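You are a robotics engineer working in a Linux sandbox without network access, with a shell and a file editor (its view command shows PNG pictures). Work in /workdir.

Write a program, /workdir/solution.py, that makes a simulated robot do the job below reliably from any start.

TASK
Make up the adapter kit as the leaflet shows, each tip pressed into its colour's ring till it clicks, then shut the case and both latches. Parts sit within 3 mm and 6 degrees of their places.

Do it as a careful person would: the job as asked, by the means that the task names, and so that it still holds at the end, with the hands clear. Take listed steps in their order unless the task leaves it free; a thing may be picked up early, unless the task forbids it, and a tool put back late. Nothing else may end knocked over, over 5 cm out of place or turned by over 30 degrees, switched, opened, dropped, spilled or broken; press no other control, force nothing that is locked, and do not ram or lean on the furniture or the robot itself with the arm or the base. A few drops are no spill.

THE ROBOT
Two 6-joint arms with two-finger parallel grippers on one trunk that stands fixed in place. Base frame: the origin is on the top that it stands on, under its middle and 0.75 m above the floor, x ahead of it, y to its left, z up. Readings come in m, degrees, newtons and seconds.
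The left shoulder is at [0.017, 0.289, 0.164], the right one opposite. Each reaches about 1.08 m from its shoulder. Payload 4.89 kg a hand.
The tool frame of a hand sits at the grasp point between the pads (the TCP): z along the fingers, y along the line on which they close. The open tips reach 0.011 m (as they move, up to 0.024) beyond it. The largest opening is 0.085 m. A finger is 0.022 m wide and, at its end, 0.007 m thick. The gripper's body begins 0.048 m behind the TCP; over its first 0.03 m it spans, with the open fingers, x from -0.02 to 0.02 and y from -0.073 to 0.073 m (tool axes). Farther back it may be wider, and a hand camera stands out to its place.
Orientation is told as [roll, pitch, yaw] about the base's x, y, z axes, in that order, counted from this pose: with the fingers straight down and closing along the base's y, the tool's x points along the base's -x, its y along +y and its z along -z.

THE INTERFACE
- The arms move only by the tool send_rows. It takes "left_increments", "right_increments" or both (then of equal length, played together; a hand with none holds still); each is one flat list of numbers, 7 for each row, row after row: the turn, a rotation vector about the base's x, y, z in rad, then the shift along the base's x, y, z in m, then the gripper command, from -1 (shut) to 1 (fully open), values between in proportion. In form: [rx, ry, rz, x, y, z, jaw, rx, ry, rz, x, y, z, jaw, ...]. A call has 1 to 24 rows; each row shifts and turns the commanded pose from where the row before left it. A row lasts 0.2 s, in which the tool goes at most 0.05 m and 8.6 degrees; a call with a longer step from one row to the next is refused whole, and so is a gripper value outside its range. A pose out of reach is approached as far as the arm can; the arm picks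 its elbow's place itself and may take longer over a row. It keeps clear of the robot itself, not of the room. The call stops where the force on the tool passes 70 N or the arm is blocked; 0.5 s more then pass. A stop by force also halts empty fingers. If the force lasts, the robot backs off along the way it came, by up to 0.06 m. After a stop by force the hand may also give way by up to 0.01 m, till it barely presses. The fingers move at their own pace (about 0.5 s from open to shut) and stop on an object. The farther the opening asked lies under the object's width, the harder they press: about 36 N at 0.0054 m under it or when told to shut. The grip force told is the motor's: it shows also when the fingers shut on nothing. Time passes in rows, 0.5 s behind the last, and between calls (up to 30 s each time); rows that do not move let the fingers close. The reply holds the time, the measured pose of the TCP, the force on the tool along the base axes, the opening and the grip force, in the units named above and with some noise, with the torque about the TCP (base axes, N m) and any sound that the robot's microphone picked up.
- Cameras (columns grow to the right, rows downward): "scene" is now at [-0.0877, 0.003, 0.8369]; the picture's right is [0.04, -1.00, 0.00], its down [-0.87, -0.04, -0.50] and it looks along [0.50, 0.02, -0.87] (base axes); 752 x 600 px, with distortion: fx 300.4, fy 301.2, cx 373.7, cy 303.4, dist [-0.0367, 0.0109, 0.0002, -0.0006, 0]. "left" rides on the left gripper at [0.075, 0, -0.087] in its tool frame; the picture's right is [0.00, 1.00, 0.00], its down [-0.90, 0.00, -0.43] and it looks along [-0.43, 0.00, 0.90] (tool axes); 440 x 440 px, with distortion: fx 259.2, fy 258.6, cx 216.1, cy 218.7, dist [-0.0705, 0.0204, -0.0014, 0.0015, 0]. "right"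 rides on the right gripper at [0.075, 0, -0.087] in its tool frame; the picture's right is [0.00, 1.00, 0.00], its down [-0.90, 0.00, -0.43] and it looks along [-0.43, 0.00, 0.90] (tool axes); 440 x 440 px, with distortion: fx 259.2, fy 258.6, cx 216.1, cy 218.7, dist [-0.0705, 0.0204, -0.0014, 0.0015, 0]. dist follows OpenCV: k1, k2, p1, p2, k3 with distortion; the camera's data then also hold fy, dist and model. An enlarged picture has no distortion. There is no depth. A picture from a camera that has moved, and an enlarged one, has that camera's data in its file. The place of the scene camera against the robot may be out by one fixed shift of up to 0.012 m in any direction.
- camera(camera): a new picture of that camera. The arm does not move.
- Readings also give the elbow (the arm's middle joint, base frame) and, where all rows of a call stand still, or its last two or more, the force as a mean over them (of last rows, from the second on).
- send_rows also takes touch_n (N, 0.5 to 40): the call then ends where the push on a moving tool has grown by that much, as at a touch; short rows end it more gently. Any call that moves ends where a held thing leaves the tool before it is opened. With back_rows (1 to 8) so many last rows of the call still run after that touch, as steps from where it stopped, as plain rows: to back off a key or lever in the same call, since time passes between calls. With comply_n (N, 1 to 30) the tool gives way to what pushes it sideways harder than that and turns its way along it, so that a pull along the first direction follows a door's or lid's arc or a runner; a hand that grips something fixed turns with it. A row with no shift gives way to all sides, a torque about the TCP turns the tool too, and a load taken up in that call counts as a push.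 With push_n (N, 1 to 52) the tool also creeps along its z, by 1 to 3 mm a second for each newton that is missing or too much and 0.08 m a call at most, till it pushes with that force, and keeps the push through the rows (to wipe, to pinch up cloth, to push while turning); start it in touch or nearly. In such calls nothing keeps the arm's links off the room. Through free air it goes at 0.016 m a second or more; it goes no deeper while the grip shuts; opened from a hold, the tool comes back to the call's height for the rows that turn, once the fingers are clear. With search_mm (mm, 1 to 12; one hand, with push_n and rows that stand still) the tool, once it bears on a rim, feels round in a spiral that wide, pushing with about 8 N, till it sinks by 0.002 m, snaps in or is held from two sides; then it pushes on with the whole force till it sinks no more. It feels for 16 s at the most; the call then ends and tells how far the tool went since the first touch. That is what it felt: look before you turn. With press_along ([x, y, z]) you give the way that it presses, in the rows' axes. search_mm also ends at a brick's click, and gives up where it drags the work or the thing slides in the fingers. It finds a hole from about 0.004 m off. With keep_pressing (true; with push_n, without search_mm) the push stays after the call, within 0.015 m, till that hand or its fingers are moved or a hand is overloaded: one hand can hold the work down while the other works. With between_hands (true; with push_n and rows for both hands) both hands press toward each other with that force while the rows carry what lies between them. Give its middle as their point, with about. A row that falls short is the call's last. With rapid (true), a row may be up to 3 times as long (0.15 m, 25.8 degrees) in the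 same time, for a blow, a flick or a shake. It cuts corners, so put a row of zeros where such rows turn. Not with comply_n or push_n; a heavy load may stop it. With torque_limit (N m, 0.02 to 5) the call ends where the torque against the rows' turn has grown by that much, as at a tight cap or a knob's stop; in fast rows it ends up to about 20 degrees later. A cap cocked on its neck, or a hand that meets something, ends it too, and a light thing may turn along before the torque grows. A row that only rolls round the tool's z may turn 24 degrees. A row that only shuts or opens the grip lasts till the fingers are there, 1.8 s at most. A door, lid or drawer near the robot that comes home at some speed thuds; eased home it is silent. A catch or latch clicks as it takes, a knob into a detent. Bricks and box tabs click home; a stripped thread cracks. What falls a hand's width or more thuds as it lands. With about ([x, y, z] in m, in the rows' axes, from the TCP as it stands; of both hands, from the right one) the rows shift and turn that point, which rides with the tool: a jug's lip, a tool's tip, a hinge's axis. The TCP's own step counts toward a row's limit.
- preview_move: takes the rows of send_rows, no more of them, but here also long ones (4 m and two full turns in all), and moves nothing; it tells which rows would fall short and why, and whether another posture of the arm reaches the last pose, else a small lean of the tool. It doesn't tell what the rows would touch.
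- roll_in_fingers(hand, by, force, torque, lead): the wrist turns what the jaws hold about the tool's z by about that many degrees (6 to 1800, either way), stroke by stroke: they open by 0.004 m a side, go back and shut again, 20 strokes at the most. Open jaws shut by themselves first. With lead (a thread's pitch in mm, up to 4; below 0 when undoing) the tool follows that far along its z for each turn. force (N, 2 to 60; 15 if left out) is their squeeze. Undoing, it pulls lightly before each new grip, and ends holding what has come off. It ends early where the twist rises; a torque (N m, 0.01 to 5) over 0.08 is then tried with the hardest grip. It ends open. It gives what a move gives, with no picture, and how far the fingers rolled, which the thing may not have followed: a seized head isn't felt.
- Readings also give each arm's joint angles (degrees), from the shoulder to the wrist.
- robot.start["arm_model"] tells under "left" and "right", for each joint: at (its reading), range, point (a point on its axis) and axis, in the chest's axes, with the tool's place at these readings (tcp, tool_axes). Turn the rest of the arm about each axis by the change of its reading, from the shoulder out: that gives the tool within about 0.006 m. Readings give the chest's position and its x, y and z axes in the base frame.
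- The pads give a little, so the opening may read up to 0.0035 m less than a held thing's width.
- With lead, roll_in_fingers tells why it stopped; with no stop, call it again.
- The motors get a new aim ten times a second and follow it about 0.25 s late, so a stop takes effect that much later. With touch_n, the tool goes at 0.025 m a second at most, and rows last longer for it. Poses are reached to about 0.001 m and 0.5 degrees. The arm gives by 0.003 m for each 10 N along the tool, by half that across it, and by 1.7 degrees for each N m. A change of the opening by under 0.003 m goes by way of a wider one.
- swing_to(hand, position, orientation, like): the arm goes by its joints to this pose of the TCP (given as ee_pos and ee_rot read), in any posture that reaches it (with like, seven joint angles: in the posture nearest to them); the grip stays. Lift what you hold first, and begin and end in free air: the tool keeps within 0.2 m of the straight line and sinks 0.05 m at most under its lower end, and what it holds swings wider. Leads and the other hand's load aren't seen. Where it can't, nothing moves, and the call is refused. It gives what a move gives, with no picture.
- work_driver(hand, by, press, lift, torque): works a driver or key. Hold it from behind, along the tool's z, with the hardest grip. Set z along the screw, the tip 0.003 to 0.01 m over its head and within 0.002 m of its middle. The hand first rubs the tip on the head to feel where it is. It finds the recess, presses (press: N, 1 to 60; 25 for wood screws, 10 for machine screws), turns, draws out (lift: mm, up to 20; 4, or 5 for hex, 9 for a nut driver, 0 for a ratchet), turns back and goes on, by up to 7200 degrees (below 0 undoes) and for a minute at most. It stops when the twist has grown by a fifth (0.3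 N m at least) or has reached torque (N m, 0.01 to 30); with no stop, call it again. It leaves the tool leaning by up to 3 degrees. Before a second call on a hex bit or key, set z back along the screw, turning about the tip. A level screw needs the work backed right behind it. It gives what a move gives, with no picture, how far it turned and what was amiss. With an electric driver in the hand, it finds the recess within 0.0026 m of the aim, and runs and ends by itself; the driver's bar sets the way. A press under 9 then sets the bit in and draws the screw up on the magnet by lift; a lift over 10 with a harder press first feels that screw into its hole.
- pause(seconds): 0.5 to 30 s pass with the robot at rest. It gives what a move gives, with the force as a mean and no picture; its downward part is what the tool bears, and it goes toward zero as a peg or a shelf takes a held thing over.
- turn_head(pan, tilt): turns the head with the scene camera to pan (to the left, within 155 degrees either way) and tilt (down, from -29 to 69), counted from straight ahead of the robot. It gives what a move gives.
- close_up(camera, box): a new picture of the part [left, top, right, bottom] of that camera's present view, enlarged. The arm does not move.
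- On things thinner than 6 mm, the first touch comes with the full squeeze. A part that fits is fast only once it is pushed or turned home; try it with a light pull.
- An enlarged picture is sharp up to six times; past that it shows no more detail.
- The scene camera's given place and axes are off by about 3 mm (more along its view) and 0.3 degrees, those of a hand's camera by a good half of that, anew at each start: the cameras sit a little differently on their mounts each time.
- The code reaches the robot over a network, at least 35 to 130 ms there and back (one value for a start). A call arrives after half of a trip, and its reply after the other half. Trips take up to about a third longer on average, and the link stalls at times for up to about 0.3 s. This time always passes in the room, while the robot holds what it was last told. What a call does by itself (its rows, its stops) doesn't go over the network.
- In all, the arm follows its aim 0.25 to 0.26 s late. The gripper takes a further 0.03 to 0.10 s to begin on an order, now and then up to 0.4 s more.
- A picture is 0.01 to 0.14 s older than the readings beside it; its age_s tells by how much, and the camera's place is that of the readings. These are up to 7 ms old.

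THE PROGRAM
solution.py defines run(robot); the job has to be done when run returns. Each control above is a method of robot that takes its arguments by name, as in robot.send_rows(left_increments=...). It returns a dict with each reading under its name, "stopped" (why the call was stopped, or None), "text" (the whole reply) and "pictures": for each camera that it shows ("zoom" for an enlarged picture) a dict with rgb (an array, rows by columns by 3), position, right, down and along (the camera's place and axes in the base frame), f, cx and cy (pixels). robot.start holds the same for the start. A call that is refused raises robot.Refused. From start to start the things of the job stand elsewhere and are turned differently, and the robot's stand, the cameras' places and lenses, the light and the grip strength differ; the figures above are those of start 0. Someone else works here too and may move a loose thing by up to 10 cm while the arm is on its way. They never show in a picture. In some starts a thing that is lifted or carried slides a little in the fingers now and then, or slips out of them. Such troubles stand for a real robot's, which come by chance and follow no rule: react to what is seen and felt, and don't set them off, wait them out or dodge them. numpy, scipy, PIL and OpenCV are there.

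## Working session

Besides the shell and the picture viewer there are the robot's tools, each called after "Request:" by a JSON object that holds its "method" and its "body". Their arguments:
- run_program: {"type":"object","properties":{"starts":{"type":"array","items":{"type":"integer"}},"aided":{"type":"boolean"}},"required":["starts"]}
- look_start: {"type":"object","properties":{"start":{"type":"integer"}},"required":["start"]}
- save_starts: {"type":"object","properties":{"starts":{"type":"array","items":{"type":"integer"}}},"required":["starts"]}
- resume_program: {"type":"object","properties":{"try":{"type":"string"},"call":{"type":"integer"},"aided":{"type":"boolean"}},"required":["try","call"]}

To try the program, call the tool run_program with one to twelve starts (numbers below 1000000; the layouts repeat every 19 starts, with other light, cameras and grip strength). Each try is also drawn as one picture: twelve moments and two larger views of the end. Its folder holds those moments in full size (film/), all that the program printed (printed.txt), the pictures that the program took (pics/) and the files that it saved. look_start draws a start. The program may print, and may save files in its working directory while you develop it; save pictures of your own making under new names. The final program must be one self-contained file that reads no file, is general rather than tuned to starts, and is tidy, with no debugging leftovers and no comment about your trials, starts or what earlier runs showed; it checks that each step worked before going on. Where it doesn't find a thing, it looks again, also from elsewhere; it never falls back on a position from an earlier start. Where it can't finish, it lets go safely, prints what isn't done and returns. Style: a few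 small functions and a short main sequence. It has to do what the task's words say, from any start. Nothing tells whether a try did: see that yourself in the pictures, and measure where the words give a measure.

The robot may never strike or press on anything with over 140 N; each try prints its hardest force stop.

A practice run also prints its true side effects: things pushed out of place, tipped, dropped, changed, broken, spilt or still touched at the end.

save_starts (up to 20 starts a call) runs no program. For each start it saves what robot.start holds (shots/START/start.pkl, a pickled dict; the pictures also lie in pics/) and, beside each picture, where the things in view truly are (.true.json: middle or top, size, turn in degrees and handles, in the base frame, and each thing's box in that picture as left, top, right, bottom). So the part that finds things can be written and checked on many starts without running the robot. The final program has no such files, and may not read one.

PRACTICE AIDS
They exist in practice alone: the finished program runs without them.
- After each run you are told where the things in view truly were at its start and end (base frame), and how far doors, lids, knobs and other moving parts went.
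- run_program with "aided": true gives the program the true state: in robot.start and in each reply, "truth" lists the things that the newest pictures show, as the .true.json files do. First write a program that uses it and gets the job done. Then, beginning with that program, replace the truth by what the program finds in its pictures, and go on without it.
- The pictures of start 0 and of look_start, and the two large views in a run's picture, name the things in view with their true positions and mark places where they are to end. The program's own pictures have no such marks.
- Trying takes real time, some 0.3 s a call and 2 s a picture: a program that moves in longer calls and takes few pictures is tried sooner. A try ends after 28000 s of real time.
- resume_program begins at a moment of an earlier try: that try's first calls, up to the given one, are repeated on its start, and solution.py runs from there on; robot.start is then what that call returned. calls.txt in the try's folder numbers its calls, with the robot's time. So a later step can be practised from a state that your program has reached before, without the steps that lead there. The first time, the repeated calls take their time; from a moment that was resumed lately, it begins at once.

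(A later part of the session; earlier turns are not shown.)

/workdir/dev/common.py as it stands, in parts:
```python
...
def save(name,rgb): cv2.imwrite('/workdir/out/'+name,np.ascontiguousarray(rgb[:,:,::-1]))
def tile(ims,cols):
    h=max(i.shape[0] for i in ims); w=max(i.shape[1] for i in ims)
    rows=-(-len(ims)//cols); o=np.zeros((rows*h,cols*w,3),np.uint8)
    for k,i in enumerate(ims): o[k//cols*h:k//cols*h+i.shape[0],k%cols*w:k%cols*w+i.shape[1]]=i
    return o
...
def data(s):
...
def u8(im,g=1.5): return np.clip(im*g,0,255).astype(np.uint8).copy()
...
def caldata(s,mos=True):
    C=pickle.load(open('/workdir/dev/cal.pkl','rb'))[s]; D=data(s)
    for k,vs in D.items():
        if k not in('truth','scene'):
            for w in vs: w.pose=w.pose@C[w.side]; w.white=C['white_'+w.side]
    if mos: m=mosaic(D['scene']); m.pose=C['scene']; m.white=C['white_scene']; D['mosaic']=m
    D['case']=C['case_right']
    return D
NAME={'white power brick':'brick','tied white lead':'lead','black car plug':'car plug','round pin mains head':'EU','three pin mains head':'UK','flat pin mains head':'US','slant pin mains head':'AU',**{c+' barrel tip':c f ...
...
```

```bash
cd /workdir/dev; cat src/30_vision.py src/32_fit.py src/34_find.py
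```

```text
# ---------------------------------------------------------------- pictures

def camera_pose(picture):
    T = shift(*picture["position"])
    T[:3, :3] = np.transpose([picture["right"], picture["down"], picture["along"]])
    return T


class View:
    """A picture without distortion, and the camera that took it."""

    def __init__(self, rgb, pose, f, centre, covers=()):
        self.rgb, self.pose, self.f, self.centre = np.float32(rgb), pose, f, np.array(centre)
        self.covers = list(covers)  # boxes that were in the way then
        self.white, self.blurred, self.apart, self.bright = None, {}, None, None

    @property
    def eye(self):
        return self.pose[:3, 3]

    @property
    def middle(self):
        return np.array(self.rgb.shape[1::-1]) / 2

    def project(self, points):
        seen = (np.asarray(points) - self.eye) @ self.pose[:3, :3]
        return self.f * seen[..., :2] / np.maximum(seen[..., 2:], 0.01) + self.centre

    def ray(self, pixel):
        way = self.pose[:3, :3] @ np.r_[(pixel - self.centre) / self.f, 1]
        return way / np.linalg.norm(way)

    def at_height(self, pixel, z):
        way = self.ray(pixel)
        return self.eye + way * (z - self.eye[2]) / way[2]

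    def inside(self, pixels, border=2):
        return ((pixels > border) & (pixels < np.array(self.rgb.shape[1::-1]) - 1 - border)).all(-1)

    def pixel_size(self, point):
        return (point - self.eye) @ self.pose[:3, 2] / self.f

    def smoothed(self, step):
        """The picture in a logarithmic scale, smooth enough to be sampled every so many pixels."""
        level = int(round(2 * np.log2(step)))
        if level not in self.blurred:
            self.blurred[level] = cv2.GaussianBlur(np.log(self.rgb + 25), (0, 0), 0.3 + 0.5 * 2 ** (level / 2))
        return self.blurred[level]

    def sample(self, pixels, image=None):
        image = self.rgb if image is None else image
        return cv2.remap(image, np.float32(pixels), None, cv2.INTER_LINEAR, borderMode=cv2.BORDER_REPLICATE)


class Camera:
    """Takes enlarged pictures, and knows how it truly sits on its mount."""

    def __init__(self, robot, name):
        self.robot, self.name, self.error = robot, name, np.eye(4)
        picture = robot.camera(camera=name)["pictures"][name]
        self.whole = View(picture["rgb"], camera_pose(picture), picture["f"], (picture["cx"], picture["cy"]))

    def shoot(self, pose, points, covers=()):
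        """A picture that holds these points, with the camera at this pose."""
        self.whole.pose = pose
        pixels, size = self.whole.project(points), np.array(self.whole.rgb.shape[1::-1])
        span = size * np.clip((np.ptp(pixels, axis=0) / size).max(), 1 / 6, 1)
        corner = np.clip((pixels.min(0) + pixels.max(0) - span) / 2, 0, size - span)
        part = [int(v) for v in np.r_[corner, corner + span].round()]
        picture = self.robot.close_up(camera=self.name, box=part)["pictures"]["zoom"]
        return View(picture["rgb"], camera_pose(picture) @ self.error, picture["f"],
                    (picture["cx"] - 0.5, picture["cy"] - 0.5), covers)


# ---------------------------------------------------------------- fitting shapes to pictures

def outline(shape, pose, view, pitch, covers=()):
    """Points on the visible outlines of a shape, their normals in the picture, and their pieces' numbers."""
    points, normals, owners = [], [], []
    for number, piece in enumerate(shape.pieces):
        pixels = view.project(apply(pose, piece))
        order = cv2.convexHull(np.float32(pixels), returnPoints=False)[:, 0]
        order = np.r_[order, order[0]]
        sides = np.diff(pixels[order], axis=0)
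        lengths = np.linalg.norm(sides, axis=1) + 1e-9
        ends = np.cumsum(lengths)
        along = np.arange(0.5, ends[-1] * view.pixel_size(pose[:3, 3]) / pitch) * pitch / view.pixel_size(pose[:3, 3])
        side = np.minimum(np.searchsorted(ends, along), len(ends) - 1)
        back = ((ends[side] - along) / lengths[side])[:, None]
        points.append(piece[order[side]] * back + piece[order[side + 1]] * (1 - back))
        normals.append((sides / lengths[:, None])[side, ::-1] * [1, -1])
        owners.append(np.full(len(side), number))
    points, normals, owners = np.vstack(points), np.vstack(normals), np.concatenate(owners)
    placed = apply(pose, points)
    seen = view.inside(view.project(placed)) & ~hidden(view.eye, placed, view.covers + list(covers))
    seen &= ~shape.hides(apply(inverse(pose), view.eye), points)
    return points[seen], normals[seen], owners[seen]


def nearest_edges(view, pixels, normals, reach):
    """For each pixel, how far along its normal the likeliest edge lies, and how clear that edge is."""
    step = max(reach / 10, 0.7)
    offsets = np.arange(-13, 14) * step
    image = view.smoothed(step)
    colours = view.sample(pixels[:, None] + normals[:, None] * offsets[:, None], image)
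    across = view.sample(pixels[:, None] + normals[:, None] * offsets[:, None]
                         + (normals[:, ::-1] * [1, -1] * 2 * step)[:, None], image) - colours
    slope = np.linalg.norm(colours[:, 2:] - colours[:, :-2], axis=2)
    slope = np.maximum(slope - 0.7 * np.linalg.norm(across, axis=2)[:, 1:-1], 0)
    before, here, after = slope[:, :-2], slope[:, 1:-1], slope[:, 2:]
    liking = np.sqrt(here) * (here >= before) * (here > after) * np.exp(-(offsets[2:-2] / reach) ** 2)
    rows, best = np.arange(len(pixels)), liking.argmax(1)
    before, here, after = before[rows, best], here[rows, best], after[rows, best]
    finer = np.clip((after - before) / (2 * (2 * here - before - after) + 1e-9), -0.5, 0.5)
    return offsets[2:-2][best] + finer * step, here ** 2 / (here ** 2 + 0.06 ** 2) * (liking[rows, best] > 0)


def fit(shape, views, poses, spread, reaches, covers=()):
    """Bring the shape's outlines onto the edges in the views.

    poses(v) gives its pose in each view for the unknowns v, which are expected within their spread.
    Returns v, and for each view the share of the outline that lies on an edge.
    """
    v, spread = np.zeros(len(spread)), np.array(spread)
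    pitch = max(np.linalg.norm(np.ptp(shape.points, axis=0)) / 70, 0.8 * MM)
    for reach in reaches:
        marks = []
        for view, pose in zip(views, poses(v)):
            points, normals, _ = outline(shape, pose, view, pitch, covers)
            size = view.pixel_size(pose[:3, 3])
            pixels, span = view.project(apply(pose, points)), max(reach * MM / size, 2.0)
            offsets, clear = nearest_edges(view, pixels, normals, span) if len(points) else (np.zeros(0),) * 2
            marks.append((points, normals, pixels + normals * offsets[:, None], clear, span / 3))

        def misses(u):
            return [((view.project(apply(pose, points)) - edges) * normals).sum(1) / tolerance
                    for view, pose, (points, normals, edges, _, tolerance) in zip(views, poses(u), marks)]

        start = np.concatenate(misses(v))
        slopes = np.transpose([(np.concatenate(misses(v + 0.01 * d)) - start) * 100 for d in np.diag(spread)])
        clear, move = np.concatenate([mark[3] for mark in marks]), np.zeros(len(v))
        for width in (9, 3, 1, 1):
            weights = 0.1 * clear / (1 + (start + slopes @ move) ** 2 / width) ** 2
            move = -np.linalg.solve((slopes.T * weights) @ slopes + np.eye(len(v)),
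                                    (slopes.T * weights) @ start + v / spread)
        v = v + move * spread
    return v, [(mark[3] * np.exp(-miss ** 2 / 2)).sum() / (len(miss) + 5) for mark, miss in zip(marks, misses(v))]


FLAT = (0.02, 0.02, 1e-6, 1e-6, 1e-6, 0.2)  # it lies flat at a known height
FREE = (0.02, 0.02, 0.02, 0.4, 0.4, 0.4)


def refine(shape, pose, views, spread=FREE, reaches=(3, 2, 1.3, 0.8, 0.6), covers=()):
    """The pose near the given one that suits the views best, and how well it suits each."""
    v, shares = fit(shape, views, lambda u: [changed(pose, u)] * len(views), spread, reaches, covers)
    return changed(pose, v), shares


# ---------------------------------------------------------------- recognising things

def likeness(view, paint):
    """How much each pixel looks like this paint, from 0 to 1. "grey" is any grey, "white" is more so if bright."""
    if view.apart is None:
        blur = max(0.4 * MM / view.pixel_size(view.at_height(view.middle, 0)), 0.8)
        rgb = cv2.GaussianBlur(view.rgb, (0, 0), blur) / np.float32(view.white) + 0.01
        hue, view.bright = rgb / rgb.sum(2, keepdims=True), rgb.max(2)
        view.apart = {name: np.linalg.norm(hue - np.float32(colour) / sum(colour), axis=2)
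                      for name, colour in PAINT.items() if name != "black"}
    own = {"black": ["white"], "grey": ["white"], "wood": ["wood", "shade"]}.get(paint, [paint])
    near = np.min([view.apart[name] for name in own], axis=0)
    other = np.min([image for name, image in view.apart.items() if name not in own], axis=0)
    like = ramp(other / (near + other + 1e-6), 0.35, 0.7)
    if paint == "black":
        return ramp(near, 0.2, 0.1) * ramp(view.bright, 0.7, 0.45)
    if paint == "white":
        return like * (0.55 * ramp(view.bright, 0.3, 0.6) + 0.45 * ramp(view.bright, 1.0, 1.5))
    return like


def ramp(values, zero, one):
    return np.clip((values - zero) / (one - zero), 0, 1)


def silhouette(view, solids, grow=0.0):
    """Where these convex point sets show in the view."""
    mask = np.zeros(view.rgb.shape[:2], np.uint8)
    for points in solids:
        hull = cv2.convexHull(np.int32(view.project(points).clip(-9999, 9999).round()))
        cv2.fillConvexPoly(mask, hull, 1)
        if grow:
            cv2.polylines(mask, [hull], True, 1, int(2 * grow / view.pixel_size(points[0])) + 1)
    return mask > 0


def match(view, image, drawing, z, pitch, yaws, method=cv2.TM_CCORR):
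    """The score and pose of the best place in the image for a drawing of something flat at height z."""
    corners = np.array([view.at_height(2 * view.middle * c, z) for c in ((0, 0), (1, 0), (1, 1), (0, 1))])
    centre = view.at_height(view.middle, z)
    corners = centre + (corners - centre).clip(-0.6, 0.6)
    image = cv2.GaussianBlur(np.float32(image), (0, 0), pitch / view.pixel_size(centre) / 2)
    square, found = np.float32([[0, 0], [20, 0], [20, 20], [0, 20]]), []
    for yaw in yaws:
        turned, half = apply(turn("z", -yaw), corners), (np.array(drawing.shape[1::-1]) - 1) / 2
        frame = turn("z", yaw) @ shift(*turned.min(0) - np.r_[half * pitch / 2, 0])
        size = np.maximum(np.ptp(turned, axis=0)[:2] / pitch + half, 2 * half + 1).astype(int)
        near = apply(inverse(frame), centre)[:2] / pitch + square
        warp = cv2.getPerspectiveTransform(np.float32(view.project(apply(frame, np.c_[near * pitch, [0] * 4]))), np.float32(near))
        top = cv2.warpPerspective(image, warp, tuple(size))
        _, score, _, at = cv2.minMaxLoc(cv2.matchTemplate(top, drawing, method))
        found.append((score, frame @ shift(*(at + half) * pitch)))
    return max(found, key=lambda f: f[0])


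def patch(length, width, pitch, moat=3, band=6):
    """A drawing that scores 1 on a rectangle of this size (mm) with nothing like it around."""
    reach = [int((side / 2 + moat + band) * MM / pitch) for side in (width, length)]
    y, x = np.mgrid[-reach[0]:reach[0] + 1, -reach[1]:reach[1] + 1] * pitch / MM
    out = np.maximum(abs(x) - length / 2, abs(y) - width / 2)
    return np.float32((out <= 0) / (out <= 0).sum() - (out > moat) / (out > moat).sum())


def find_case(view, yaws=range(0, 360, 4)):
    """The case's pose, with its origin on the table under the middle of the rings, and how well it fits."""
    drawing = np.full((11, 91, 3), 90, np.float32)
    for colour, x in RINGS.items():
        cv2.circle(drawing, (int((45 + x / 3) * 16), 80), 55, [90 * c for c in PAINT[colour]], -1, cv2.LINE_8, 4)
    _, pose = match(view, view.rgb, drawing, FOAM * MM, 3 * MM, yaws, cv2.TM_CCOEFF_NORMED)
    pose, (share,) = refine(RING_ROW, shift(z=-FOAM * MM) @ pose, [view], FLAT, (6, 4, 2.5, 1.5, 1))
    return pose, share


def foam_colour(view, case):
    between = [[x + 13, y, FOAM] for x in list(RINGS.values())[:-1] for y in (-8, 8)]
    pixels = view.project(apply(case, np.array(between) * MM))
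    return np.median(view.sample(pixels[view.inside(pixels)][None])[0], axis=0)


def crossing(views, pixels):
    """The point nearest to the rays through these pixels, and how far it is from them."""
    across = [np.eye(3) - np.outer(way, way) for way in (v.ray(p) for v, p in zip(views, pixels))]
    point = np.linalg.solve(sum(across), sum(a @ v.eye for a, v in zip(across, views)))
    return point, max(np.linalg.norm(a @ (point - v.eye)) for a, v in zip(across, views))


def guesses(shape, views, masks, near, turns):
    """For each turn, the pose at which the shape covers the masks best; the best ones first."""
    pitch = np.linalg.norm(np.ptp(shape.points, axis=0)) / 36
    small = []
    for view, mask in zip(views, masks):
        scale = view.pixel_size(near) / pitch
        image = cv2.resize(np.float32(mask), None, fx=scale, fy=scale, interpolation=cv2.INTER_AREA)
        small.append(View(np.pad(image, 20), view.pose, view.f * scale, (view.centre + 0.5) * scale + 19.5))
    found = []
    for rotation in turns:
        pose, pixels, scores = shift(*near) @ rotation, [], []
        for view in small:
            origin = view.project(near)
            stencil = View(np.zeros((51, 51)), view.pose, view.f, view.centre - origin + 25)
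            inner = silhouette(stencil, [apply(pose, piece) for piece in shape.pieces if np.ptp(piece, axis=0).min() > 7 * MM])
            outer = ndimage.binary_dilation(inner, iterations=3) & ~inner
            response = cv2.filter2D(view.rgb, -1, inner / inner.sum() - 0.7 * outer / outer.sum())
            y, x = np.indices(response.shape)
            _, score, _, at = cv2.minMaxLoc(response - (np.hypot(x - origin[0], y - origin[1]) * pitch / 0.05) ** 4)
            pixels.append(np.array(at))
            scores.append(score)
        point, miss = crossing(small, pixels)
        found.append((np.mean(scores) - 10 * miss, shift(*point) @ rotation))
    return sorted(found, key=lambda f: -f[0])


def rests(name):
    """The turns in which a part may be met, as far as its outline tells them apart."""
    if name in TIPS:
        return [np.eye(4)] + [turn("z", yaw) @ turn("y", tilt) for tilt in (50, 90) for yaw in range(0, 360, 24)]
    if name == "head":
        leans = [(0, 0)] + [(way, tilt) for tilt, step in ((26, 45), (55, 30), (85, 30)) for way in range(0, 360, step)]
        return [turn("z", way) @ turn("y", tilt) @ turn("z", spin) for way, tilt in leans for spin in range(0, 90, 22)]
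    return [turn("z", yaw) @ turn("x", roll) for yaw in range(0, 360 if name == "car plug" else 180, 10)
            for roll in ((0,) if name == "car plug" else (0, 90))]


def paint_of(name):
    return name if name in TIPS else "black" if name == "car plug" else "white"


def filled(shape, pose, view, image):
    """The mean of the image over the shape's body."""
    inside = silhouette(view, [apply(pose, shape.pieces[0])])
    return image[inside].sum() / (inside.sum() + 1)


def which_head(pose, views, covers):
    """Which head has its body at this pose: (how well the pins fit, name, pose), the best first."""
    found = []
    for swap, flip in itertools.product((0, 90), (0, 180)):
        body, shares = refine(HEAD_BODY, pose @ turn("z", swap), views, FREE, (2, 1.3, 0.8), covers) if not flip else (body, shares)
        for name, back in itertools.product(HEADS, (0, 180)):
            if not back or name in ("UK", "AU"):
                start = body @ turn("x", flip) @ turn("z", back)
                found.append((np.mean(shares) + pins_fit(name, start, views, covers), name, start))
    return sorted(found, key=lambda f: -f[0])


def pins_fit(name, pose, views, covers):
    hits = []
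    for view in views:
        points, normals, owners = outline(SHAPES[name], pose, view, 0.5 * MM, covers)
        size = view.pixel_size(pose[:3, 3])
        if (owners > 0).any():
            pixels = view.project(apply(pose, points[owners > 0]))
            offsets, clear = nearest_edges(view, pixels, normals[owners > 0], max(MM / size, 2))
            hits += list(clear * np.exp(-(offsets * size / (0.4 * MM)) ** 2))
    return sum(hits) / (len(hits) + 40)


def recognise(name, views, near, covers=()):
    """The part near this point, from two or more views: (how well it fits, its name, its pose)."""
    shape, masks = SHAPES.get(name, HEAD_BODY), [likeness(view, paint_of(name)) for view in views]
    found = []
    for _, guess in guesses(shape, views, masks, near, rests(name))[:8]:
        for start in (guess, guess @ turn("y", 180)) if name in TIPS and guess[2, 2] < 0.5 else (guess,):
            pose, shares = refine(shape, start, views, FREE, (4, 3, 2, 1.3, 0.8), covers)
            colour = np.mean([filled(shape, pose, view, mask) for view, mask in zip(views, masks)])
            found.append((np.mean(shares) * min(colour / 0.45, 1), pose))
    score, pose = max(found, key=lambda f: f[0])
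    if name == "head":
        _, name, pose = which_head(pose, views, covers)[0]
    pose, shares = refine(SHAPES[name], pose, views, FREE, (1, 0.7, 0.6), covers)
    return score, name, pose
```

```bash
cd /workdir/dev; cat src/40_motion.py; cat tails/touch.py; cat build.sh; cat common.py mkcal.py
```

```text
# ---------------------------------------------------------------- moving the arms

class Arm:
    def __init__(self, robot, side, world):
        self.robot, self.side, self.world = robot, side, world
        self.read(robot.start)
        self.jaw, self.load = self.opening, np.zeros((0, 4))
        self.camera = Camera(robot, side)
        self.lens = inverse(self.pose) @ self.camera.whole.pose

    def read(self, reply):
        self.pose = shift(*reply[self.side + "_ee_pos"])
        self.pose[:3, :3] = Rotation.from_euler("xyz", reply[self.side + "_ee_rot"], degrees=True).as_matrix()
        self.pose = self.pose @ DOWN
        self.opening, self.text = reply[self.side + "_opening"], reply.get("text", "")
        joints = arm_joints(self.side, self.pose, slack=12)
        self.joints = self.joints if joints is None else joints

    def play(self, poses, **options):
        """Go through the poses, one row each; False if the arm was stopped on the way."""
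        steps = [change(a, b) for a, b in zip([self.pose] + poses, poses)]
        rows = [[*v[3:], *v[:3], np.clip(self.jaw / 0.0425 - 1, -1, 1)] for v in steps]
        for first in range(0, len(rows), 24):
            flat = [float(v) for row in rows[first:first + 24] for v in row]
            reply = self.robot.send_rows(**{self.side + "_increments": flat}, **options)
            self.read(reply)
            if reply["stopped"]:
                return False
        return True

    def line(self, goal, step=0.04, **options):
        distance, angle = gap(self.pose, goal)
        count = int(max(distance / step, angle / 8)) + 1
        way = change(self.pose, goal)
        return self.play([changed(self.pose, way * (k + 1) / count) for k in range(count)], **options)

    def settle(self, goal):
        """Go to the goal and take out what error is left."""
        for _ in range(3):
            distance, angle = gap(self.pose, goal)
            if distance < 0.25 * MM and angle < 0.2:
                return
            if not self.line(goal, step=0.02):
                break
        if gap(self.pose, goal)[0] > 1.5 * MM:
            raise Trouble("the %s hand does not get to its place" % self.side)

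    def grip(self, opening):
        self.jaw = opening
        self.play([self.pose])

    def slack(self, joints, other, boxes, whole=True):
        """How much more room than it needs the arm has in this posture."""
        T, upper, fore, wrist, gripper = arm_spheres(self.side, joints)
        hand = np.vstack([wrist, gripper])
        if whole:
            ends = beads([0, -self.jaw / 2, 0.01], [0, self.jaw / 2, 0.01], 0.018)
            wrist = np.vstack([hand, carried(T, np.vstack([ends, self.load]))])
        free = np.vstack([fore, wrist])
        every = np.vstack([upper, fore, hand])
        return min(spacing(hand, upper) - 0.05, spacing(every, POLE) - 0.015, spacing(every, other) - 0.06,
                   (self.world.room(free[:, :3], boxes) - free[:, 3]).min() - 0.015,
                   (distances(upper[-16:, :3], boxes) - upper[-16:, 3]).min() - 0.02)

    def other(self, parked=False):
        """Spheres for the other arm."""
        arm = next(a for a in self.world.arms if a is not self)
        return np.vstack(arm_spheres(arm.side, PARKED if parked else arm.joints)[1:])

    def between(self, a, b):
        """Postures from a to b that are one row apart."""
        poses = [arm_frames(self.side, q)[0] for q in np.linspace(a, b, 9)]
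        widest = max(max(d / 0.044, angle / 7.6) for d, angle in map(gap, poses, poses[1:]))
        return list(np.linspace(a, b, int(8 * widest) + 2)[1:])

    def route(self, goal):
        """The shortest clear way to the goal posture, by way of raised ones if need be."""
        other, boxes = self.other(), self.world.boxes()
        raised = [arm_joints(self.side, shift(z=rise) @ arm_frames(self.side, q)[0] @ shift(z=-back))
                  for q in (self.joints, goal) for rise, back in ((0.04, 0), (0.1, 0), (0.2, 0), (0.03, 0.1))]
        stops = [self.joints, goal, PARKED, np.r_[PARKED[:5], goal[5]]] + [q for q in raised if q is not None]
        ends = [min(self.slack(q, other, boxes) - 0.002, 0) for q in stops[:2]] + [0] * len(stops)

        @functools.lru_cache(None)
        def clear(i, j):
            return all(self.slack(q, other, boxes) >= min(ends[i], ends[j]) for q in self.between(stops[i], stops[j]))

        ways = [(0, *middle, 1) for n in range(4) for middle in itertools.permutations(range(2, len(stops)), n)]
        for way in sorted(ways, key=lambda w: sum(effort(stops[i], stops[j]) for i, j in zip(w, w[1:]))):
            if all(map(clear, way, way[1:])):
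                return [q for i, j in zip(way, way[1:]) for q in self.between(stops[i], stops[j])]
        raise Trouble("no clear way for the %s arm" % self.side)

    def travel(self, goal):
        """Go to a posture through free air, with the other arm out of the way."""
        for arm in self.world.arms:
            if arm is not self and goal is not PARKED:
                arm.park()
        if not self.play([arm_frames(self.side, q)[0] for q in self.route(goal)]):
            raise Trouble("the %s arm was stopped on its way" % self.side)

    def park(self):
        if effort(self.joints, PARKED) > 5:
            self.travel(PARKED)

    def shoot(self, points):
        covers = [(self.pose @ frame, half + MM) for frame, half in finger_boxes(self.opening)]
        return self.camera.shoot(self.pose @ self.lens, points, covers)

    def viewpoint(self, points, earlier=(), away=0.1):
        """The cost and posture of a good look at the points, from another side than the earlier views."""
        middle, other, boxes, options = points.mean(0), self.other(parked=True), self.world.boxes(), []
        tall = [b for b in boxes if b[0][2, 3] > 0.06]
        for yaw, (pitch, roll), more in itertools.product(range(0, 360, 30), LEANS, (0, 0.06, 0.14)):
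            T = shift(*middle) @ turn("z", yaw) @ turn("y", pitch) @ turn("x", roll) @ DOWN @ shift(z=-away - more)
            joints, eye = arm_joints(self.side, T), (T @ self.lens)[:3, 3]
            if joints is not None:
                apart = min([angle_between(eye - middle, view.eye - middle) for view in earlier], default=90)
                steep = angle_between(eye - middle, [0, 0, 1])
                cost = effort(self.joints, joints) + 12 * max(38 - apart, 0) + 1500 * more + 4 * max(steep - 30, 0)
                options.append((cost, joints, eye))
        for cost, joints, eye in sorted(options, key=lambda o: o[0]):
            if hidden(eye, points, tall).mean() < 0.15 and self.slack(joints, other, boxes) > 0:
                return cost, joints
        return np.inf, None


LEANS = [(0, 0), (20, 0), (-15, 0), (0, 22), (0, -22), (42, 0), (20, 35), (20, -35)]


def effort(a, b):
    return np.linalg.norm((a - b) * [1.5, 1.5, 1.2, 0.7, 0.7, 0.4])

import pickle, time
class W:
    def room(s,p,boxes): return np.minimum.reduce([distances(p,boxes),p[:,2],0.72-p[:,0],0.72-np.abs(p[:,1])])
    def boxes(s): return s.b
def dump(v): return dict(rgb=v.rgb.astype(np.uint8),pose=v.pose,f=v.f,centre=v.centre,covers=v.covers)
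def run(robot):
    w=W(); w.b=[box((470,700),(-700,700),(0,200))]
    w.arms=[Arm(robot,s,w) for s in ('left','right')]
    T={t['name']:t for t in robot.start['truth']}
    for a in w.arms: a.park()
    c=T['kit case']; case=shift(*c['centre'][:2])@turn('z',c['yaw'])@shift(y=-0.062)
    w.b=[box((545,700),(-700,700),(0,260)),box((-146,146),(-198,0),(0,43),case@shift(0,0.1665,0.022)@turn('x',-108)),box((100,480),(-500,500),(0,40))]
    out={}
    for a in w.arms:
        vs=[]; pts=apply(case,[[x,y,0.018] for x in (-0.135,0.135) for y in (-0.02,0.02)])
        for yaw,p,r,d in ((0,0,0,.12),(110,0,0,.12),(-110,0,0,.12),(0,0,0,.22),(0,30,0,.14),(0,0,35,.14),(0,0,-35,.14),(0,-20,0,.14),(90,35,0,.14),(-90,35,0,.14)):
            q=arm_joints(a.side,shift(*pts.mean(0))@turn('z',yaw)@turn('y',p)@turn('x',r)@DOWN@shift(z=-d))
            if q is None or a.slack(q,a.other(True),w.b)<0: continue
            a.travel(q); v=a.shoot(pts); vs.append(dict(dump(v),side=a.side)); 
            if len(vs) in (1,2): robot.pause(seconds=1); vs.append(dict(dump(a.shoot(pts)),side=a.side))
        out[a.side]=vs
        a.grip(0)
        spots={'table':(-20,-110),'foam':(0,28),'brick':(-68,116),'lead':(69,116),'US':(-11,52),'car':(99,52),'ring':(0,0)}
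        if a.side=='left': spots={'table':(-20,-110),'foam':(0,28),'EU':(-110.6,52)}
        for n,(x,y) in spots.items():
            P=case@shift(x*MM,y*MM,0.1)@turn('z',90)@DOWN
            a.travel(arm_joints(a.side,P)); a.line(shift(z=-0.05)@P); a.settle(shift(z=-0.05)@P)
            ok=a.line(shift(z=-0.085)@P,step=0.0016,touch_n=2)
            print(a.side,n,ok,(a.pose[2,3]*1000).round(1),(fingertip(a.opening)*1000).round(1),a.opening,'->',((a.pose[2,3]-fingertip(a.opening))*1000).round(1)); a.line(P)
        a.grip(0.085)
    pickle.dump(out,open('cal.pkl','wb'))
#!/bin/bash
cd /workdir; cat dev/src/*.py > dev/kit.py; cp dev/kit.py solution.py
for t in "$@"; do cat dev/tails/$t.py >> solution.py; done
python3 -m py_compile solution.py
import numpy as np, cv2, pickle, json, glob, os
def load_start(s):
    return pickle.load(open(f'/workdir/shots/{s}/start.pkl','rb'))
def truth(s):
    t={}
    for c in ['scene','left','right']:
        for x in json.load(open(f'/workdir/shots/{s}/pics/000_{c}.true.json'))['things']: t[x['name']]=x
    return t
def load_pic(path):
    p=json.load(open(path.replace('.png','.json')))
    for k in ['position','right','down','along','dist']:
        if k in p: p[k]=np.array(p[k])
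    p['rgb']=cv2.imread(path)[:,:,::-1].copy()
    return p
def project(p,P):
    P=np.asarray(P,float)-p['position']
    z=P@p['along']; x=P@p['right']/z; y=P@p['down']/z
    if p.get('dist') is not None:
        k1,k2,p1,p2,k3=p['dist']; r2=x*x+y*y; g=1+k1*r2+k2*r2*r2+k3*r2**3
        x,y=x*g+2*p1*x*y+p2*(r2+2*x*x), y*g+p1*(r2+2*y*y)+2*p2*x*y
    return np.stack([p['f']*x+p['cx'],p.get('fy',p['f'])*y+p['cy']],-1)-0.5
def ortho(p,x0,x1,y0,y1,res,z=0):
    xs=np.arange(x1,x0,-res); ys=np.arange(y1,y0,-res)
    X,Y=np.meshgrid(xs,ys,indexing='ij')
    uv=project(p,np.stack([X,Y,np.full_like(X,z)],-1)).astype(np.float32)
    return cv2.remap(p['rgb'],uv[...,0],uv[...,1],cv2.INTER_CUBIC)
def save(name,rgb): cv2.imwrite('/workdir/out/'+name,np.ascontiguousarray(rgb[:,:,::-1]))
def tile(ims,cols):
    h=max(i.shape[0] for i in ims); w=max(i.shape[1] for i in ims)
    rows=-(-len(ims)//cols); o=np.zeros((rows*h,cols*w,3),np.uint8)
    for k,i in enumerate(ims): o[k//cols*h:k//cols*h+i.shape[0],k%cols*w:k%cols*w+i.shape[1]]=i
    return o
from scipy.spatial.transform import Rotation as Rot
def fix(p,x):
    A=np.stack([p['right'],p['down'],p['along']],1); q=dict(p)
    q['position']=p['position']+A@x[:3]; B=A@Rot.from_rotvec(x[3:6]).as_matrix()
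    q['right'],q['down'],q['along']=B.T; return q
def runpic(r,i): return load_pic(glob.glob(f'/workdir/runs/{r:03d}_*/pics/{i:03d}_*.png')[0])
def plane(p,o,ex,ey,x0,x1,y0,y1,res,gain=1.5,grid=10,lines=True):
    "view on plane o+X ex+Y ey (mm) with a grid"
    xs=np.arange(x0,x1,res); ys=np.arange(y1,y0,-res); X,Y=np.meshgrid(xs,ys)
    P=np.array(o)+X[...,None]*np.array(ex)/1000+Y[...,None]*np.array(ey)/1000
    uv=project(p,P).astype(np.float32)
    im=cv2.remap(p['rgb'],uv[...,0],uv[...,1],cv2.INTER_CUBIC)
    if not grid: return im
    im=np.clip(im*gain,0,255).astype(np.uint8).copy()
    for k in range(int(np.ceil(x0/grid))*grid,int(x1),grid):
        u=int(round((k-x0)/res)); im[::(6 if lines else 9999),u:u+1]=(255,0,0); cv2.putText(im,str(k),(u-8,10),0,0.35,(255,255,0),1)
    for k in range(int(np.ceil(y0/grid))*grid,int(y1),grid):
        v=int(round((y1-k)/res)); im[v:v+1,::(6 if lines else 9999)]=(255,0,0); cv2.putText(im,str(k),(1,v+4),0,0.35,(255,255,0),1)
    return im
def data(s):
    import kit
    f=sorted(glob.glob(f'/workdir/runs/*_start{s}/**/data.pkl',recursive=True))[-1]
    D=pickle.load(open(f,'rb')); out={'truth':D.pop('truth')}
    for k,vs in D.items():
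        out[k]=[]
        for v in vs:
            w=kit.View(v['rgb'],v['pose'],v['f'],v['centre'],v['covers']); w.side=v.get('side'); out[k].append(w)
    return out
def u8(im,g=1.5): return np.clip(im*g,0,255).astype(np.uint8).copy()
def mosaic(views,res=0.0007):
    from kit import shift,View
    eye=views[0].eye; pose=shift(*eye); pose[:3,:3]=[[0,-1,0],[-1,0,0],[0,0,-1]]
    W,H=int(1.16/res),int(0.58/res)
    out=View(np.zeros((H,W,3)),pose,eye[2]/res,((0.58-eye[1])/res,(0.66-eye[0])/res))
    v,u=np.mgrid[:H,:W]; P=np.stack([0.66-v*res,0.58-u*res,0*u],-1)
    for b in (-6,0):
      for w in views:
        px=w.project(P); ok=w.inside(px,b); out.rgb[ok]=w.sample(px)[ok]
    return out
def draw(im,shape,pose,view,col=(255,0,255),k=1,pitch=0.0008):
    from kit import outline,apply
    p,n,o=outline(shape,pose,view,pitch)
    for u in (view.project(apply(pose,p))+0.5)*k-0.5:
        x,y=int(round(u[0])),int(round(u[1]))
        if 0<=x<im.shape[1] and 0<=y<im.shape[0]: im[y,x]=col
    return im
def caldata(s,mos=True):
    C=pickle.load(open('/workdir/dev/cal.pkl','rb'))[s]; D=data(s)
    for k,vs in D.items():
        if k not in('truth','scene'):
            for w in vs: w.pose=w.pose@C[w.side]; w.white=C['white_'+w.side]
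    if mos: m=mosaic(D['scene']); m.pose=C['scene']; m.white=C['white_scene']; D['mosaic']=m
    D['case']=C['case_right']
    return D
NAME={'white power brick':'brick','tied white lead':'lead','black car plug':'car plug','round pin mains head':'EU','three pin mains head':'UK','flat pin mains head':'US','slant pin mains head':'AU',**{c+' barrel tip':c for c in 'white yellow orange red pink purple blue teal green black'.split()}}
def paintimg(view):
    import kit
    M,b=kit.paints(view); im=np.zeros(view.rgb.shape,np.uint8)
    for k,m in M.items(): im[m]=np.clip(np.array(kit.PAINT[k])*140,0,255)
    return im
from common import *
from kit import *
out={}
for s in range(19):
    D=data(s); m=mosaic(D['scene']); P,sh0=find_case(m); E={}
    for side in ('left','right'):
        vs=D['cal_'+side]
        P0,sh1=find_case(vs[0],heading(P)+np.array([-2,0,2]))
        def poses(v): return [w.pose@inverse(twist(v[6:]))@inverse(w.pose)@changed(P0,v[:6]) for w in vs]
        v,sh=fit(RING_ROW,vs,poses,FLAT+(0.003,)*3+(0.005,)*3,(6,4,3,2,1.3,1,0.8))
        Q=changed(P0,v[:6]); E[side]=twist(v[6:]); E['case_'+side]=Q; E['white_'+side]=np.mean([foam_colour(w,p) for w,p in zip(vs,poses(v))],0)
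        print(s,side,round(sh0,2),round(sh1,2),np.round(sh,2),[foam_colour(w,p).round().tolist() for w,p in zip(vs,poses(v))]) if s%3==0 or min(sh)<.6 else 0
    E['white_scene']=foam_colour(m,P)
    def poses(v): return [m.pose@inverse(twist(v))@inverse(m.pose)@Q]
    m.pose=shift(*change(P,Q)[:3])@m.pose
    v,sh=fit(RING_ROW,[m],poses,(0.008,)*3+(0.005,)*3,(3,2,1.3,1))
    E['scene']=m.pose@twist(v); out[s]=E
pickle.dump(out,open('/workdir/dev/cal.pkl','wb'))
```

```bash
cd /workdir/dev; cat evalrec.py ov.py tails/collect.py; ls ../runs; ls ../runs/015_start0* | head; python3 -c "
from common import *
D=data(0)
import json
for t in D['truth']: print(json.dumps(t)[:420])
"
```

```text
import sys,time
from common import *
from kit import *
from multiprocessing import Pool
cv2.setNumThreads(1)
def one(s):
    D=caldata(s,0); out=[]; rng=np.random.default_rng(s)
    for k,n in NAME.items():
        if k not in D or len(D[k])<2 or (len(sys.argv)>1 and not any(a==n or (a=='head' and n in HEADS) or (a=='tip' and n in TIPS) for a in sys.argv[1:])): continue
        t=D['truth'][k]; t0=time.time()
        sc,name,P=recognise('head' if n in HEADS else n,D[k],np.array(t['centre'])+rng.normal(0,0.004,3))
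        pts=SHAPES[name].points; c=apply(P,(pts.min(0)+pts.max(0))/2); tilt=angle_between(P[:3,2],[0,0,1])
        alt=''
        if n in HEADS:
            f=which_head(P,D[k],()); alt=' '.join(f'{b}{a:.2f}' for a,b,_ in f[:3])
        out.append(dict(s=s,n=n,k=k,name=name,sc=sc,P=P,err=(c-t['centre'])*1000,tilt=tilt,tt=t['tilt'],yaw=heading(P),ty=t['yaw'],dt=time.time()-t0,alt=alt,low=apply(P,pts)[:,2].min()*1000))
    return out
if __name__=='__main__':
    R=sum(Pool(2).map(one,range(19),1),[]); pickle.dump(R,open('rec.pkl','wb'))
    for kind in ('brick','lead','car plug',HEADS,tuple(TIPS)):
        r=[x for x in R if x['n']==kind or (isinstance(kind,tuple) and x['n'] in kind)]
        if not r: continue
        e=np.array([x['err'] for x in r]); print(kind,len(r),'score',np.percentile([x['sc'] for x in r],[0,10,50]).round(2),'err med',np.median(e,0).round(1),'mad',np.median(abs(e-np.median(e,0)),0).round(1),'t',np.mean([x['dt'] for x in r]).round(1))
        for x in r:
            dy=(x['yaw']-x['ty']+90)%180-90 if x['n'] in('brick','lead','EU','US') else (x['yaw']-x['ty']+180)%360-180
            if x['n'] in TIPS or x['tt']>5: dy=0
            if x['name']!=x['n'] or np.linalg.norm(x['err'])>3.3 or abs(x['tilt']-x['tt'])>4 or abs(dy)>2.5: print('  ',x['s'],x['n'],x['name'],f"{x['sc']:.2f}",x['err'].round(1),f"tilt {x['tilt']:.0f}/{x['tt']} dy {dy:.0f}",x['alt'])
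import sys
from common import *
from kit import *
rec=pickle.load(open('rec.pkl','rb')); ims=[]; size=int(sys.argv[1]); cols=int(sys.argv[2])
for a in sys.argv[3:]:
    s,n=a.split(':'); s=int(s); n=n.replace('_',' '); D=caldata(s,0)
    x=[x for x in rec if x['s']==s and x['n']==n][0]; sh=SHAPES[x['name']]
    for v in D[x['k']]:
        px=v.project(apply(x['P'],sh.points)); c=(px.min(0)+px.max(0))/2; h=np.ptp(px,axis=0).max()*0.62; k=size/2/h
        M=np.array([[k,0,size/2-c[0]*k],[0,k,size/2-c[1]*k]]); im=cv2.warpAffine(u8(v.rgb,1.4),M,(size,size),flags=cv2.INTER_CUBIC)
        p,_,_=outline(sh,x['P'],v,h*v.pixel_size(x['P'][:3,3])/30)
        for u in v.project(apply(x['P'],p))@M[:,:2].T+M[:,2]: cv2.circle(im,(int(u[0]*16),int(u[1]*16)),12,(255,0,255),-1,cv2.LINE_AA,4)
        cv2.putText(im,a,(3,14),0,0.5,(255,255,255),1); ims.append(im)
save('o.png',tile(ims,cols))

import pickle, time
class W:
    def room(s,p,boxes): return np.minimum.reduce([distances(p,boxes),p[:,2],0.72-p[:,0],0.72-np.abs(p[:,1])])
    def boxes(s): return s.b
def cube(c,h): return c+h*np.array(list(itertools.product((-1,1),repeat=3)))
def dump(v): return dict(rgb=v.rgb.astype(np.uint8),pose=v.pose,f=v.f,centre=v.centre,covers=v.covers)
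def run(robot):
    w=W(); w.b=[box((470,700),(-700,700),(0,200))]
    w.arms=[Arm(robot,s,w) for s in ('left','right')]
    T={}
    def note(r):
        for t in r.get('truth',[]): T[t['name']]=t
    note(robot.start)
    for a in w.arms: a.park()
    cam=Camera(robot,'scene'); out={'scene':[]}
    r=robot.camera(camera='scene'); note(r)
    for x,y in itertools.product(((0.07,0.35),(0.35,0.66)),((-0.58,-0.19),(-0.19,0.19),(0.19,0.58))):
        out['scene'].append(dump(cam.shoot(cam.whole.pose,np.array([[a,b,0] for a in x for b in y]))))
    c=T['kit case']; case=shift(*c['centre'][:2])@turn('z',c['yaw'])@shift(y=-0.0624)
    w.b=[box((545,700),(-700,700),(0,260)),box((500,700),(-700,700),(0,70)),box((-143,143),(-68,165),(0,50),case),box((-146,146),(0,198),(0,43),case@shift(0,0.1665,0.022)@turn('x',180-108)@shift(z=0)@turn('x',0)),box((100,480),(-500,500),(0,50))]
    w.b[3]=box((-146,146),(-198,0),(0,43),case@shift(0,0.1665,0.022)@turn('x',-108))
    def look(a,pts,n,away):
        vs=[]
        for k in range(n):
            cost,q=a.viewpoint(pts,vs,away)
            if q is None: print('no view',a.side,pts.mean(0)); break
            a.travel(q); vs.append(a.shoot(pts))
        return [dict(dump(v),side=a.side) for v in vs]
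    rnd=np.random.default_rng(1)
    for a in w.arms:
        t0=time.time()
        out['cal_'+a.side]=look(a,apply(case,[[x,y,0.017] for x in (-0.135,0.135) for y in (-0.02,0.1)]),3,0.15)
        names=[n for n in T if 'case' not in n and (('head' in n or 'tip' in n)==(a.side=='right'))]
        for n in sorted(names,key=lambda n:T[n]['centre'][1]):
            t=T[n]
            if 'tip' in n and t['tilt']<5 and rnd.random()<0.6 and n.split()[0] not in('yellow','orange','white'): continue
            h=0.036 if 'head' in n else 0.026 if 'tip' in n else 0.06
            try: out[n]=look(a,cube(np.array(t['centre']),h*np.array([1,1,0.4])),2,0.1)
            except Trouble as e: print(n,e)
        print(a.side,time.time()-t0)
    out['truth']=T
    pickle.dump(out,open('data.pkl','wb'))
002_start1
003_start0
004_start3
005_start3
006_start3
007_start6
008_start11
009_start14
010_start14
011_start14
012_start14
013_start14
014_start14
015_start0
016_start1
016_start2
016_start3
016_start4
016_start5
016_start6
016_start7
016_start8
016_start9
017_start10
017_start11
017_start12
017_start13
017_start14
017_start15
017_start16
017_start17
017_start18
018_start18
018_start7
calls.txt
data.pkl
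film
film.png
pics
printed.txt
solution.py
"kit case"
"white power brick"
"tied white lead"
"slant pin mains head"
"flat pin mains head"
"three pin mains head"
"white barrel tip"
"yellow barrel tip"
"red barrel tip"
"pink barrel tip"
"purple barrel tip"
"blue barrel tip"
"teal barrel tip"
"green barrel tip"
"black barrel tip"
"kit case lid"
"black car plug"
"round pin mains head"
"orange barrel tip"
```

```bash
cd /workdir/dev; python3 -c "
from common import *
ims=[]
for s in (0,4,7,9):
    D=caldata(s); ims.append(cv2.resize(u8(D['mosaic'].rgb,1.3),None,fx=0.6,fy=0.6,interpolation=cv2.INTER_AREA))
save('o.png',tile(ims,2))
"
```

```text
(no output)
```

View /workdir/out/o.png

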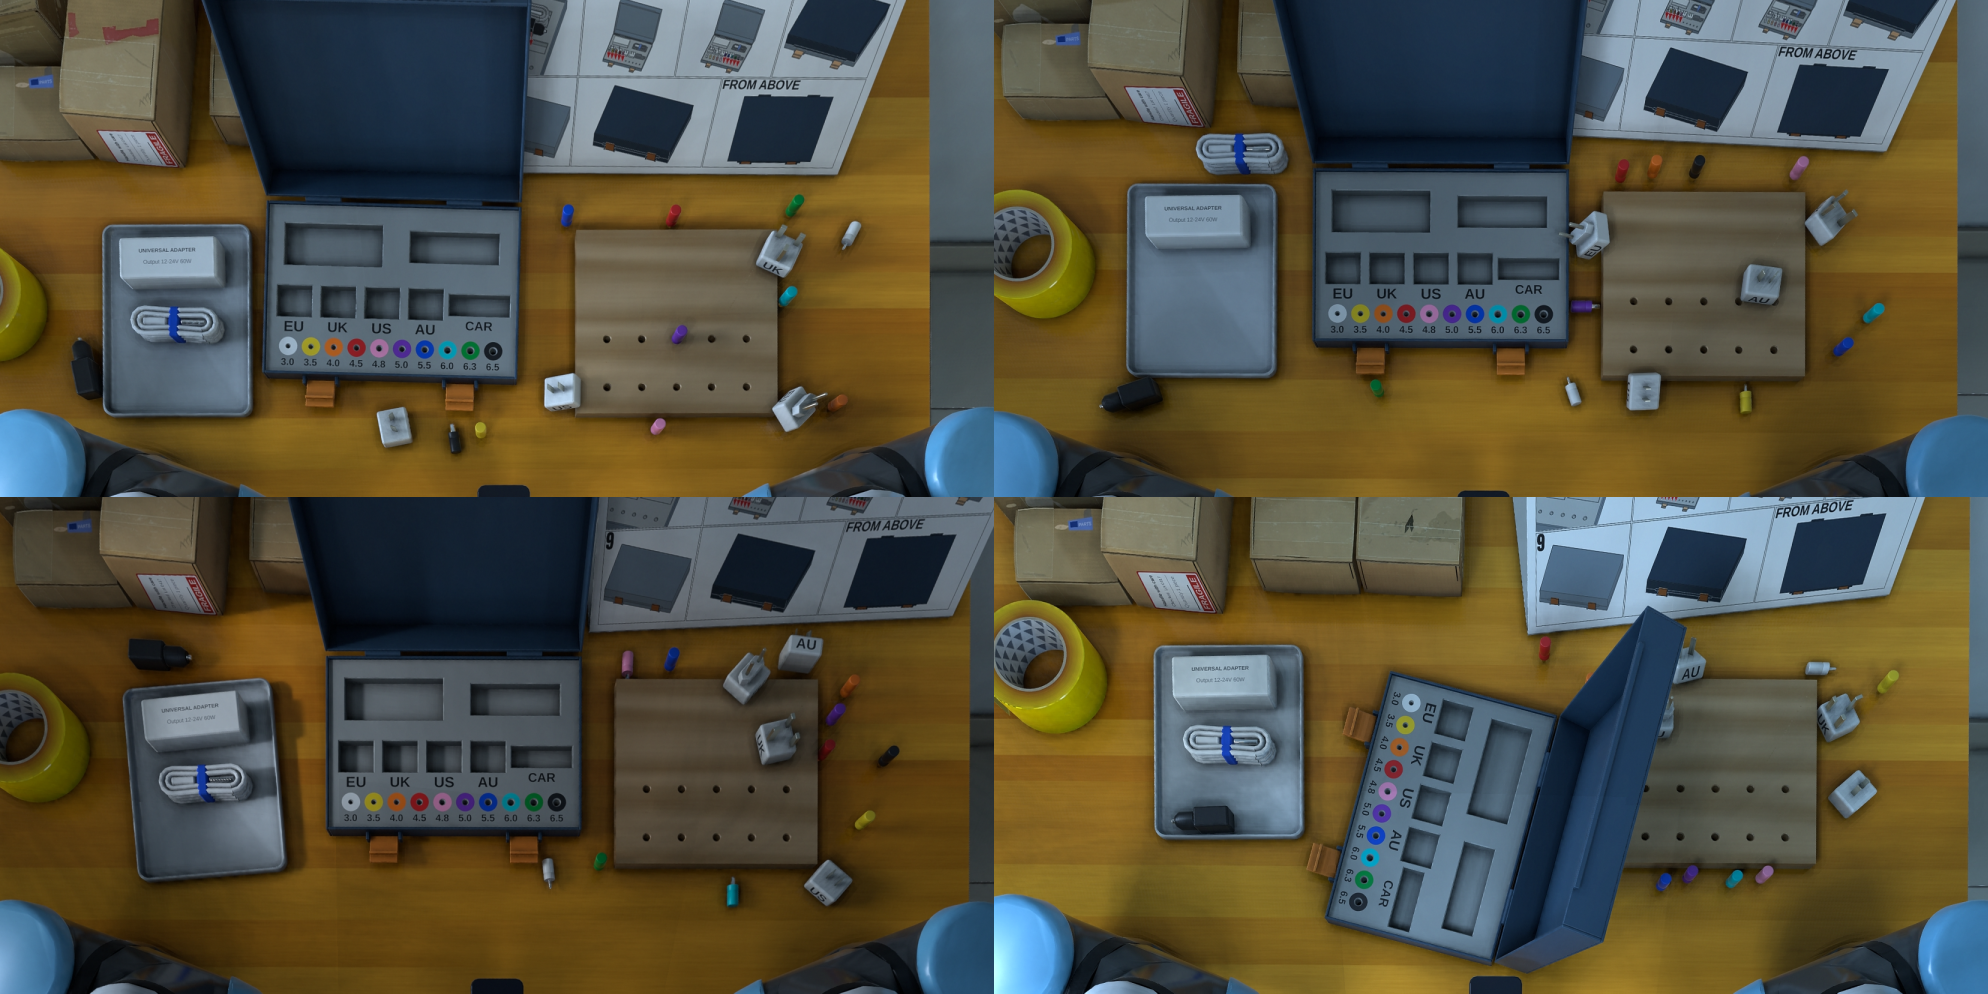

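```bash
cd /workdir/dev; python3 -c "
from common import *
import json
D=data(0)
for k in ('kit case','kit case lid','white power brick','tied white lead','black car plug','round pin mains head','red barrel tip'): print(json.dumps(D['truth'][k])[:500])
for s in range(19):
    T=data(s)['truth']; c=T['kit case']
    print(s,'case',np.round(c['centre'][:2],2),c['yaw'],' | '.join(f\"{NAME[k]} {t['tilt']:.0f}/{t['centre'][2]*1000:.0f}\" for k,t in T.items() if k in NAME and (t['tilt']>4 or ('tip' in k and t['centre'][2]>0.02) or ('tip' not in k and t['centre'][2]>0.0)) and not ('tip' in k and t['tilt']<4)))
"
```

```text
{"name": "kit case", "centre": [0.31, 0.126, 0.011], "size": [0.29, 0.205, 0.022], "yaw": -92.0, "tilt": 0, "foot_top_z": [0.0, 0.022]}
{"name": "kit case lid", "centre": [0.476, 0.121, 0.109], "handles": [[0.496, 0.12, 0.204]], "moves": "turns", "axis": [0.03, 1.0, 0.0], "pivot": [0.414, 0.123, 0.022], "now": 108.0, "shut_open": [0.0, 108.0]}
{"name": "white power brick", "centre": [0.346, 0.375, 0.019], "size": [0.11, 0.046, 0.03], "yaw": -89.0, "tilt": 0, "foot_top_z": [0.004, 0.034]}
{"name": "tied white lead", "centre": [0.277, 0.371, 0.016], "size": [0.1, 0.034, 0.024], "yaw": -92.0, "tilt": 0, "foot_top_z": [0.004, 0.028]}
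{"name": "black car plug", "centre": [0.231, 0.48, 0.012], "size": [0.068, 0.023, 0.023], "yaw": 11.0, "tilt": 0, "foot_top_z": [0.0, 0.023]}
{"name": "round pin mains head", "centre": [0.178, -0.338, 0.033], "size": [0.038, 0.034, 0.049], "yaw": -46.0, "tilt": 24, "foot_top_z": [0.0, 0.065]}
{"name": "red barrel tip", "centre": [0.398, -0.195, 0.017], "size": [0.012, 0.012, 0.033], "yaw": -25.0, "tilt": 0, "foot_top_z": [0.0, 0.033]}
0 case [0.31 0.13] -92.0 brick 0/19 | lead 0/16 | AU 0/19 | US 30/25 | UK 0/37 | white 90/6 | black 90/6 | car plug 0/12 | EU 24/33
1 case [0.31 0.12] -87.0 brick 0/19 | lead 0/16 | AU 33/25 | EU 0/41 | US 0/18 | UK 0/37 | white 90/6 | purple 90/6 | car plug 0/12
2 case [0.34 0.07] -94.0 brick 0/19 | lead 0/16 | car plug 0/16 | AU 28/27 | EU 0/41 | US 0/34 | UK 0/21 | white 90/6
3 case [0.37 0.07] 85.0 brick 0/19 | lead 0/16 | car plug 0/16 | AU 0/35 | EU 0/25 | US 21/26 | UK 0/37 | white 90/6
4 case [0.36 0.05] -90.0 brick 0/19 | lead 0/12 | car plug 0/12 | AU 0/35 | EU 60/29 | US 28/25 | UK 20/28 | white 90/6 | purple 90/6 | yellow 90/6
5 case [0.35 0.07] -87.0 brick 0/19 | lead 0/12 | car plug 0/16 | AU 0/35 | US 0/34 | white 90/6 | EU 21/32 | UK 0/21
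6 case [0.36 0.05] -90.0 brick 0/19 | lead 0/16 | car plug 0/12 | AU 0/35 | EU 29/31 | UK 0/37 | white 90/6 | purple 90/6 | US 28/24
7 case [0.36 0.05] -90.0 brick 0/19 | lead 0/16 | car plug 0/12 | AU 90/17 | EU 0/41 | US 0/18 | UK 0/37 | white 90/6 | pink 90/6 | teal 90/6
8 case [0.36 0.07] -87.0 brick 0/19 | lead 0/16 | car plug 0/16 | AU 0/19 | EU 24/33 | US 0/34 | UK 31/27 | white 90/6 | purple 90/6
9 case [0.28 0.07] 165.0 brick 0/19 | lead 0/16 | car plug 0/16 | AU 31/28 | EU 0/41 | US 0/18 | UK 0/21 | white 90/6 | green 90/6
10 case [0.31 0.11] -88.0 brick 0/19 | lead 0/16 | car plug 0/12 | AU 0/35 | EU 33/30 | US 0/34 | UK 0/21 | white 90/6
11 case [0.32 0.06] -96.0 brick 0/19 | lead 0/16 | car plug 0/16 | AU 0/35 | EU 0/41 | US 0/34 | UK 0/37 | white 90/6 | blue 90/6 | green 90/6 | teal 90/6
12 case [0.31 0.12] -91.0 brick 0/19 | lead 0/16 | car plug 0/16 | AU 0/19 | EU 23/33 | US 0/34 | UK 21/29 | white 90/6 | red 90/6
13 case [0.28 0.1 ] -87.0 brick 0/19 | lead 0/16 | car plug 0/12 | AU 0/35 | EU 27/33 | US 0/34 | UK 0/37 | white 90/6
14 case [0.3 0.1] -90.0 brick 0/19 | lead 0/16 | car plug 0/12 | AU 0/35 | EU 25/30 | US 0/34 | UK 28/27 | white 90/6
15 case [0.3 0.1] -90.0 brick 0/19 | lead 0/16 | car plug 0/16 | AU 0/19 | EU 0/41 | US 0/34 | UK 0/21 | black 90/6 | purple 90/6
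16 case [0.3 0.1] -90.0 brick 0/15 | lead 0/16 | car plug 0/16 | AU 0/19 | EU 0/41 | UK 0/37 | white 90/6 | pink 90/6 | US 0/18
17 case [0.36 0.05] -90.0 brick 0/19 | lead 0/16 | car plug 0/12 | AU 29/28 | EU 0/41 | US 0/18 | UK 0/37
18 case [0.36 0.1 ] -90.0 brick 0/19 | car plug 0/16 | AU 29/24 | EU 0/41 | UK 0/37 | pink 90/6 | teal 90/6 | lead 0/12 | US 0/18 | white 90/6
```

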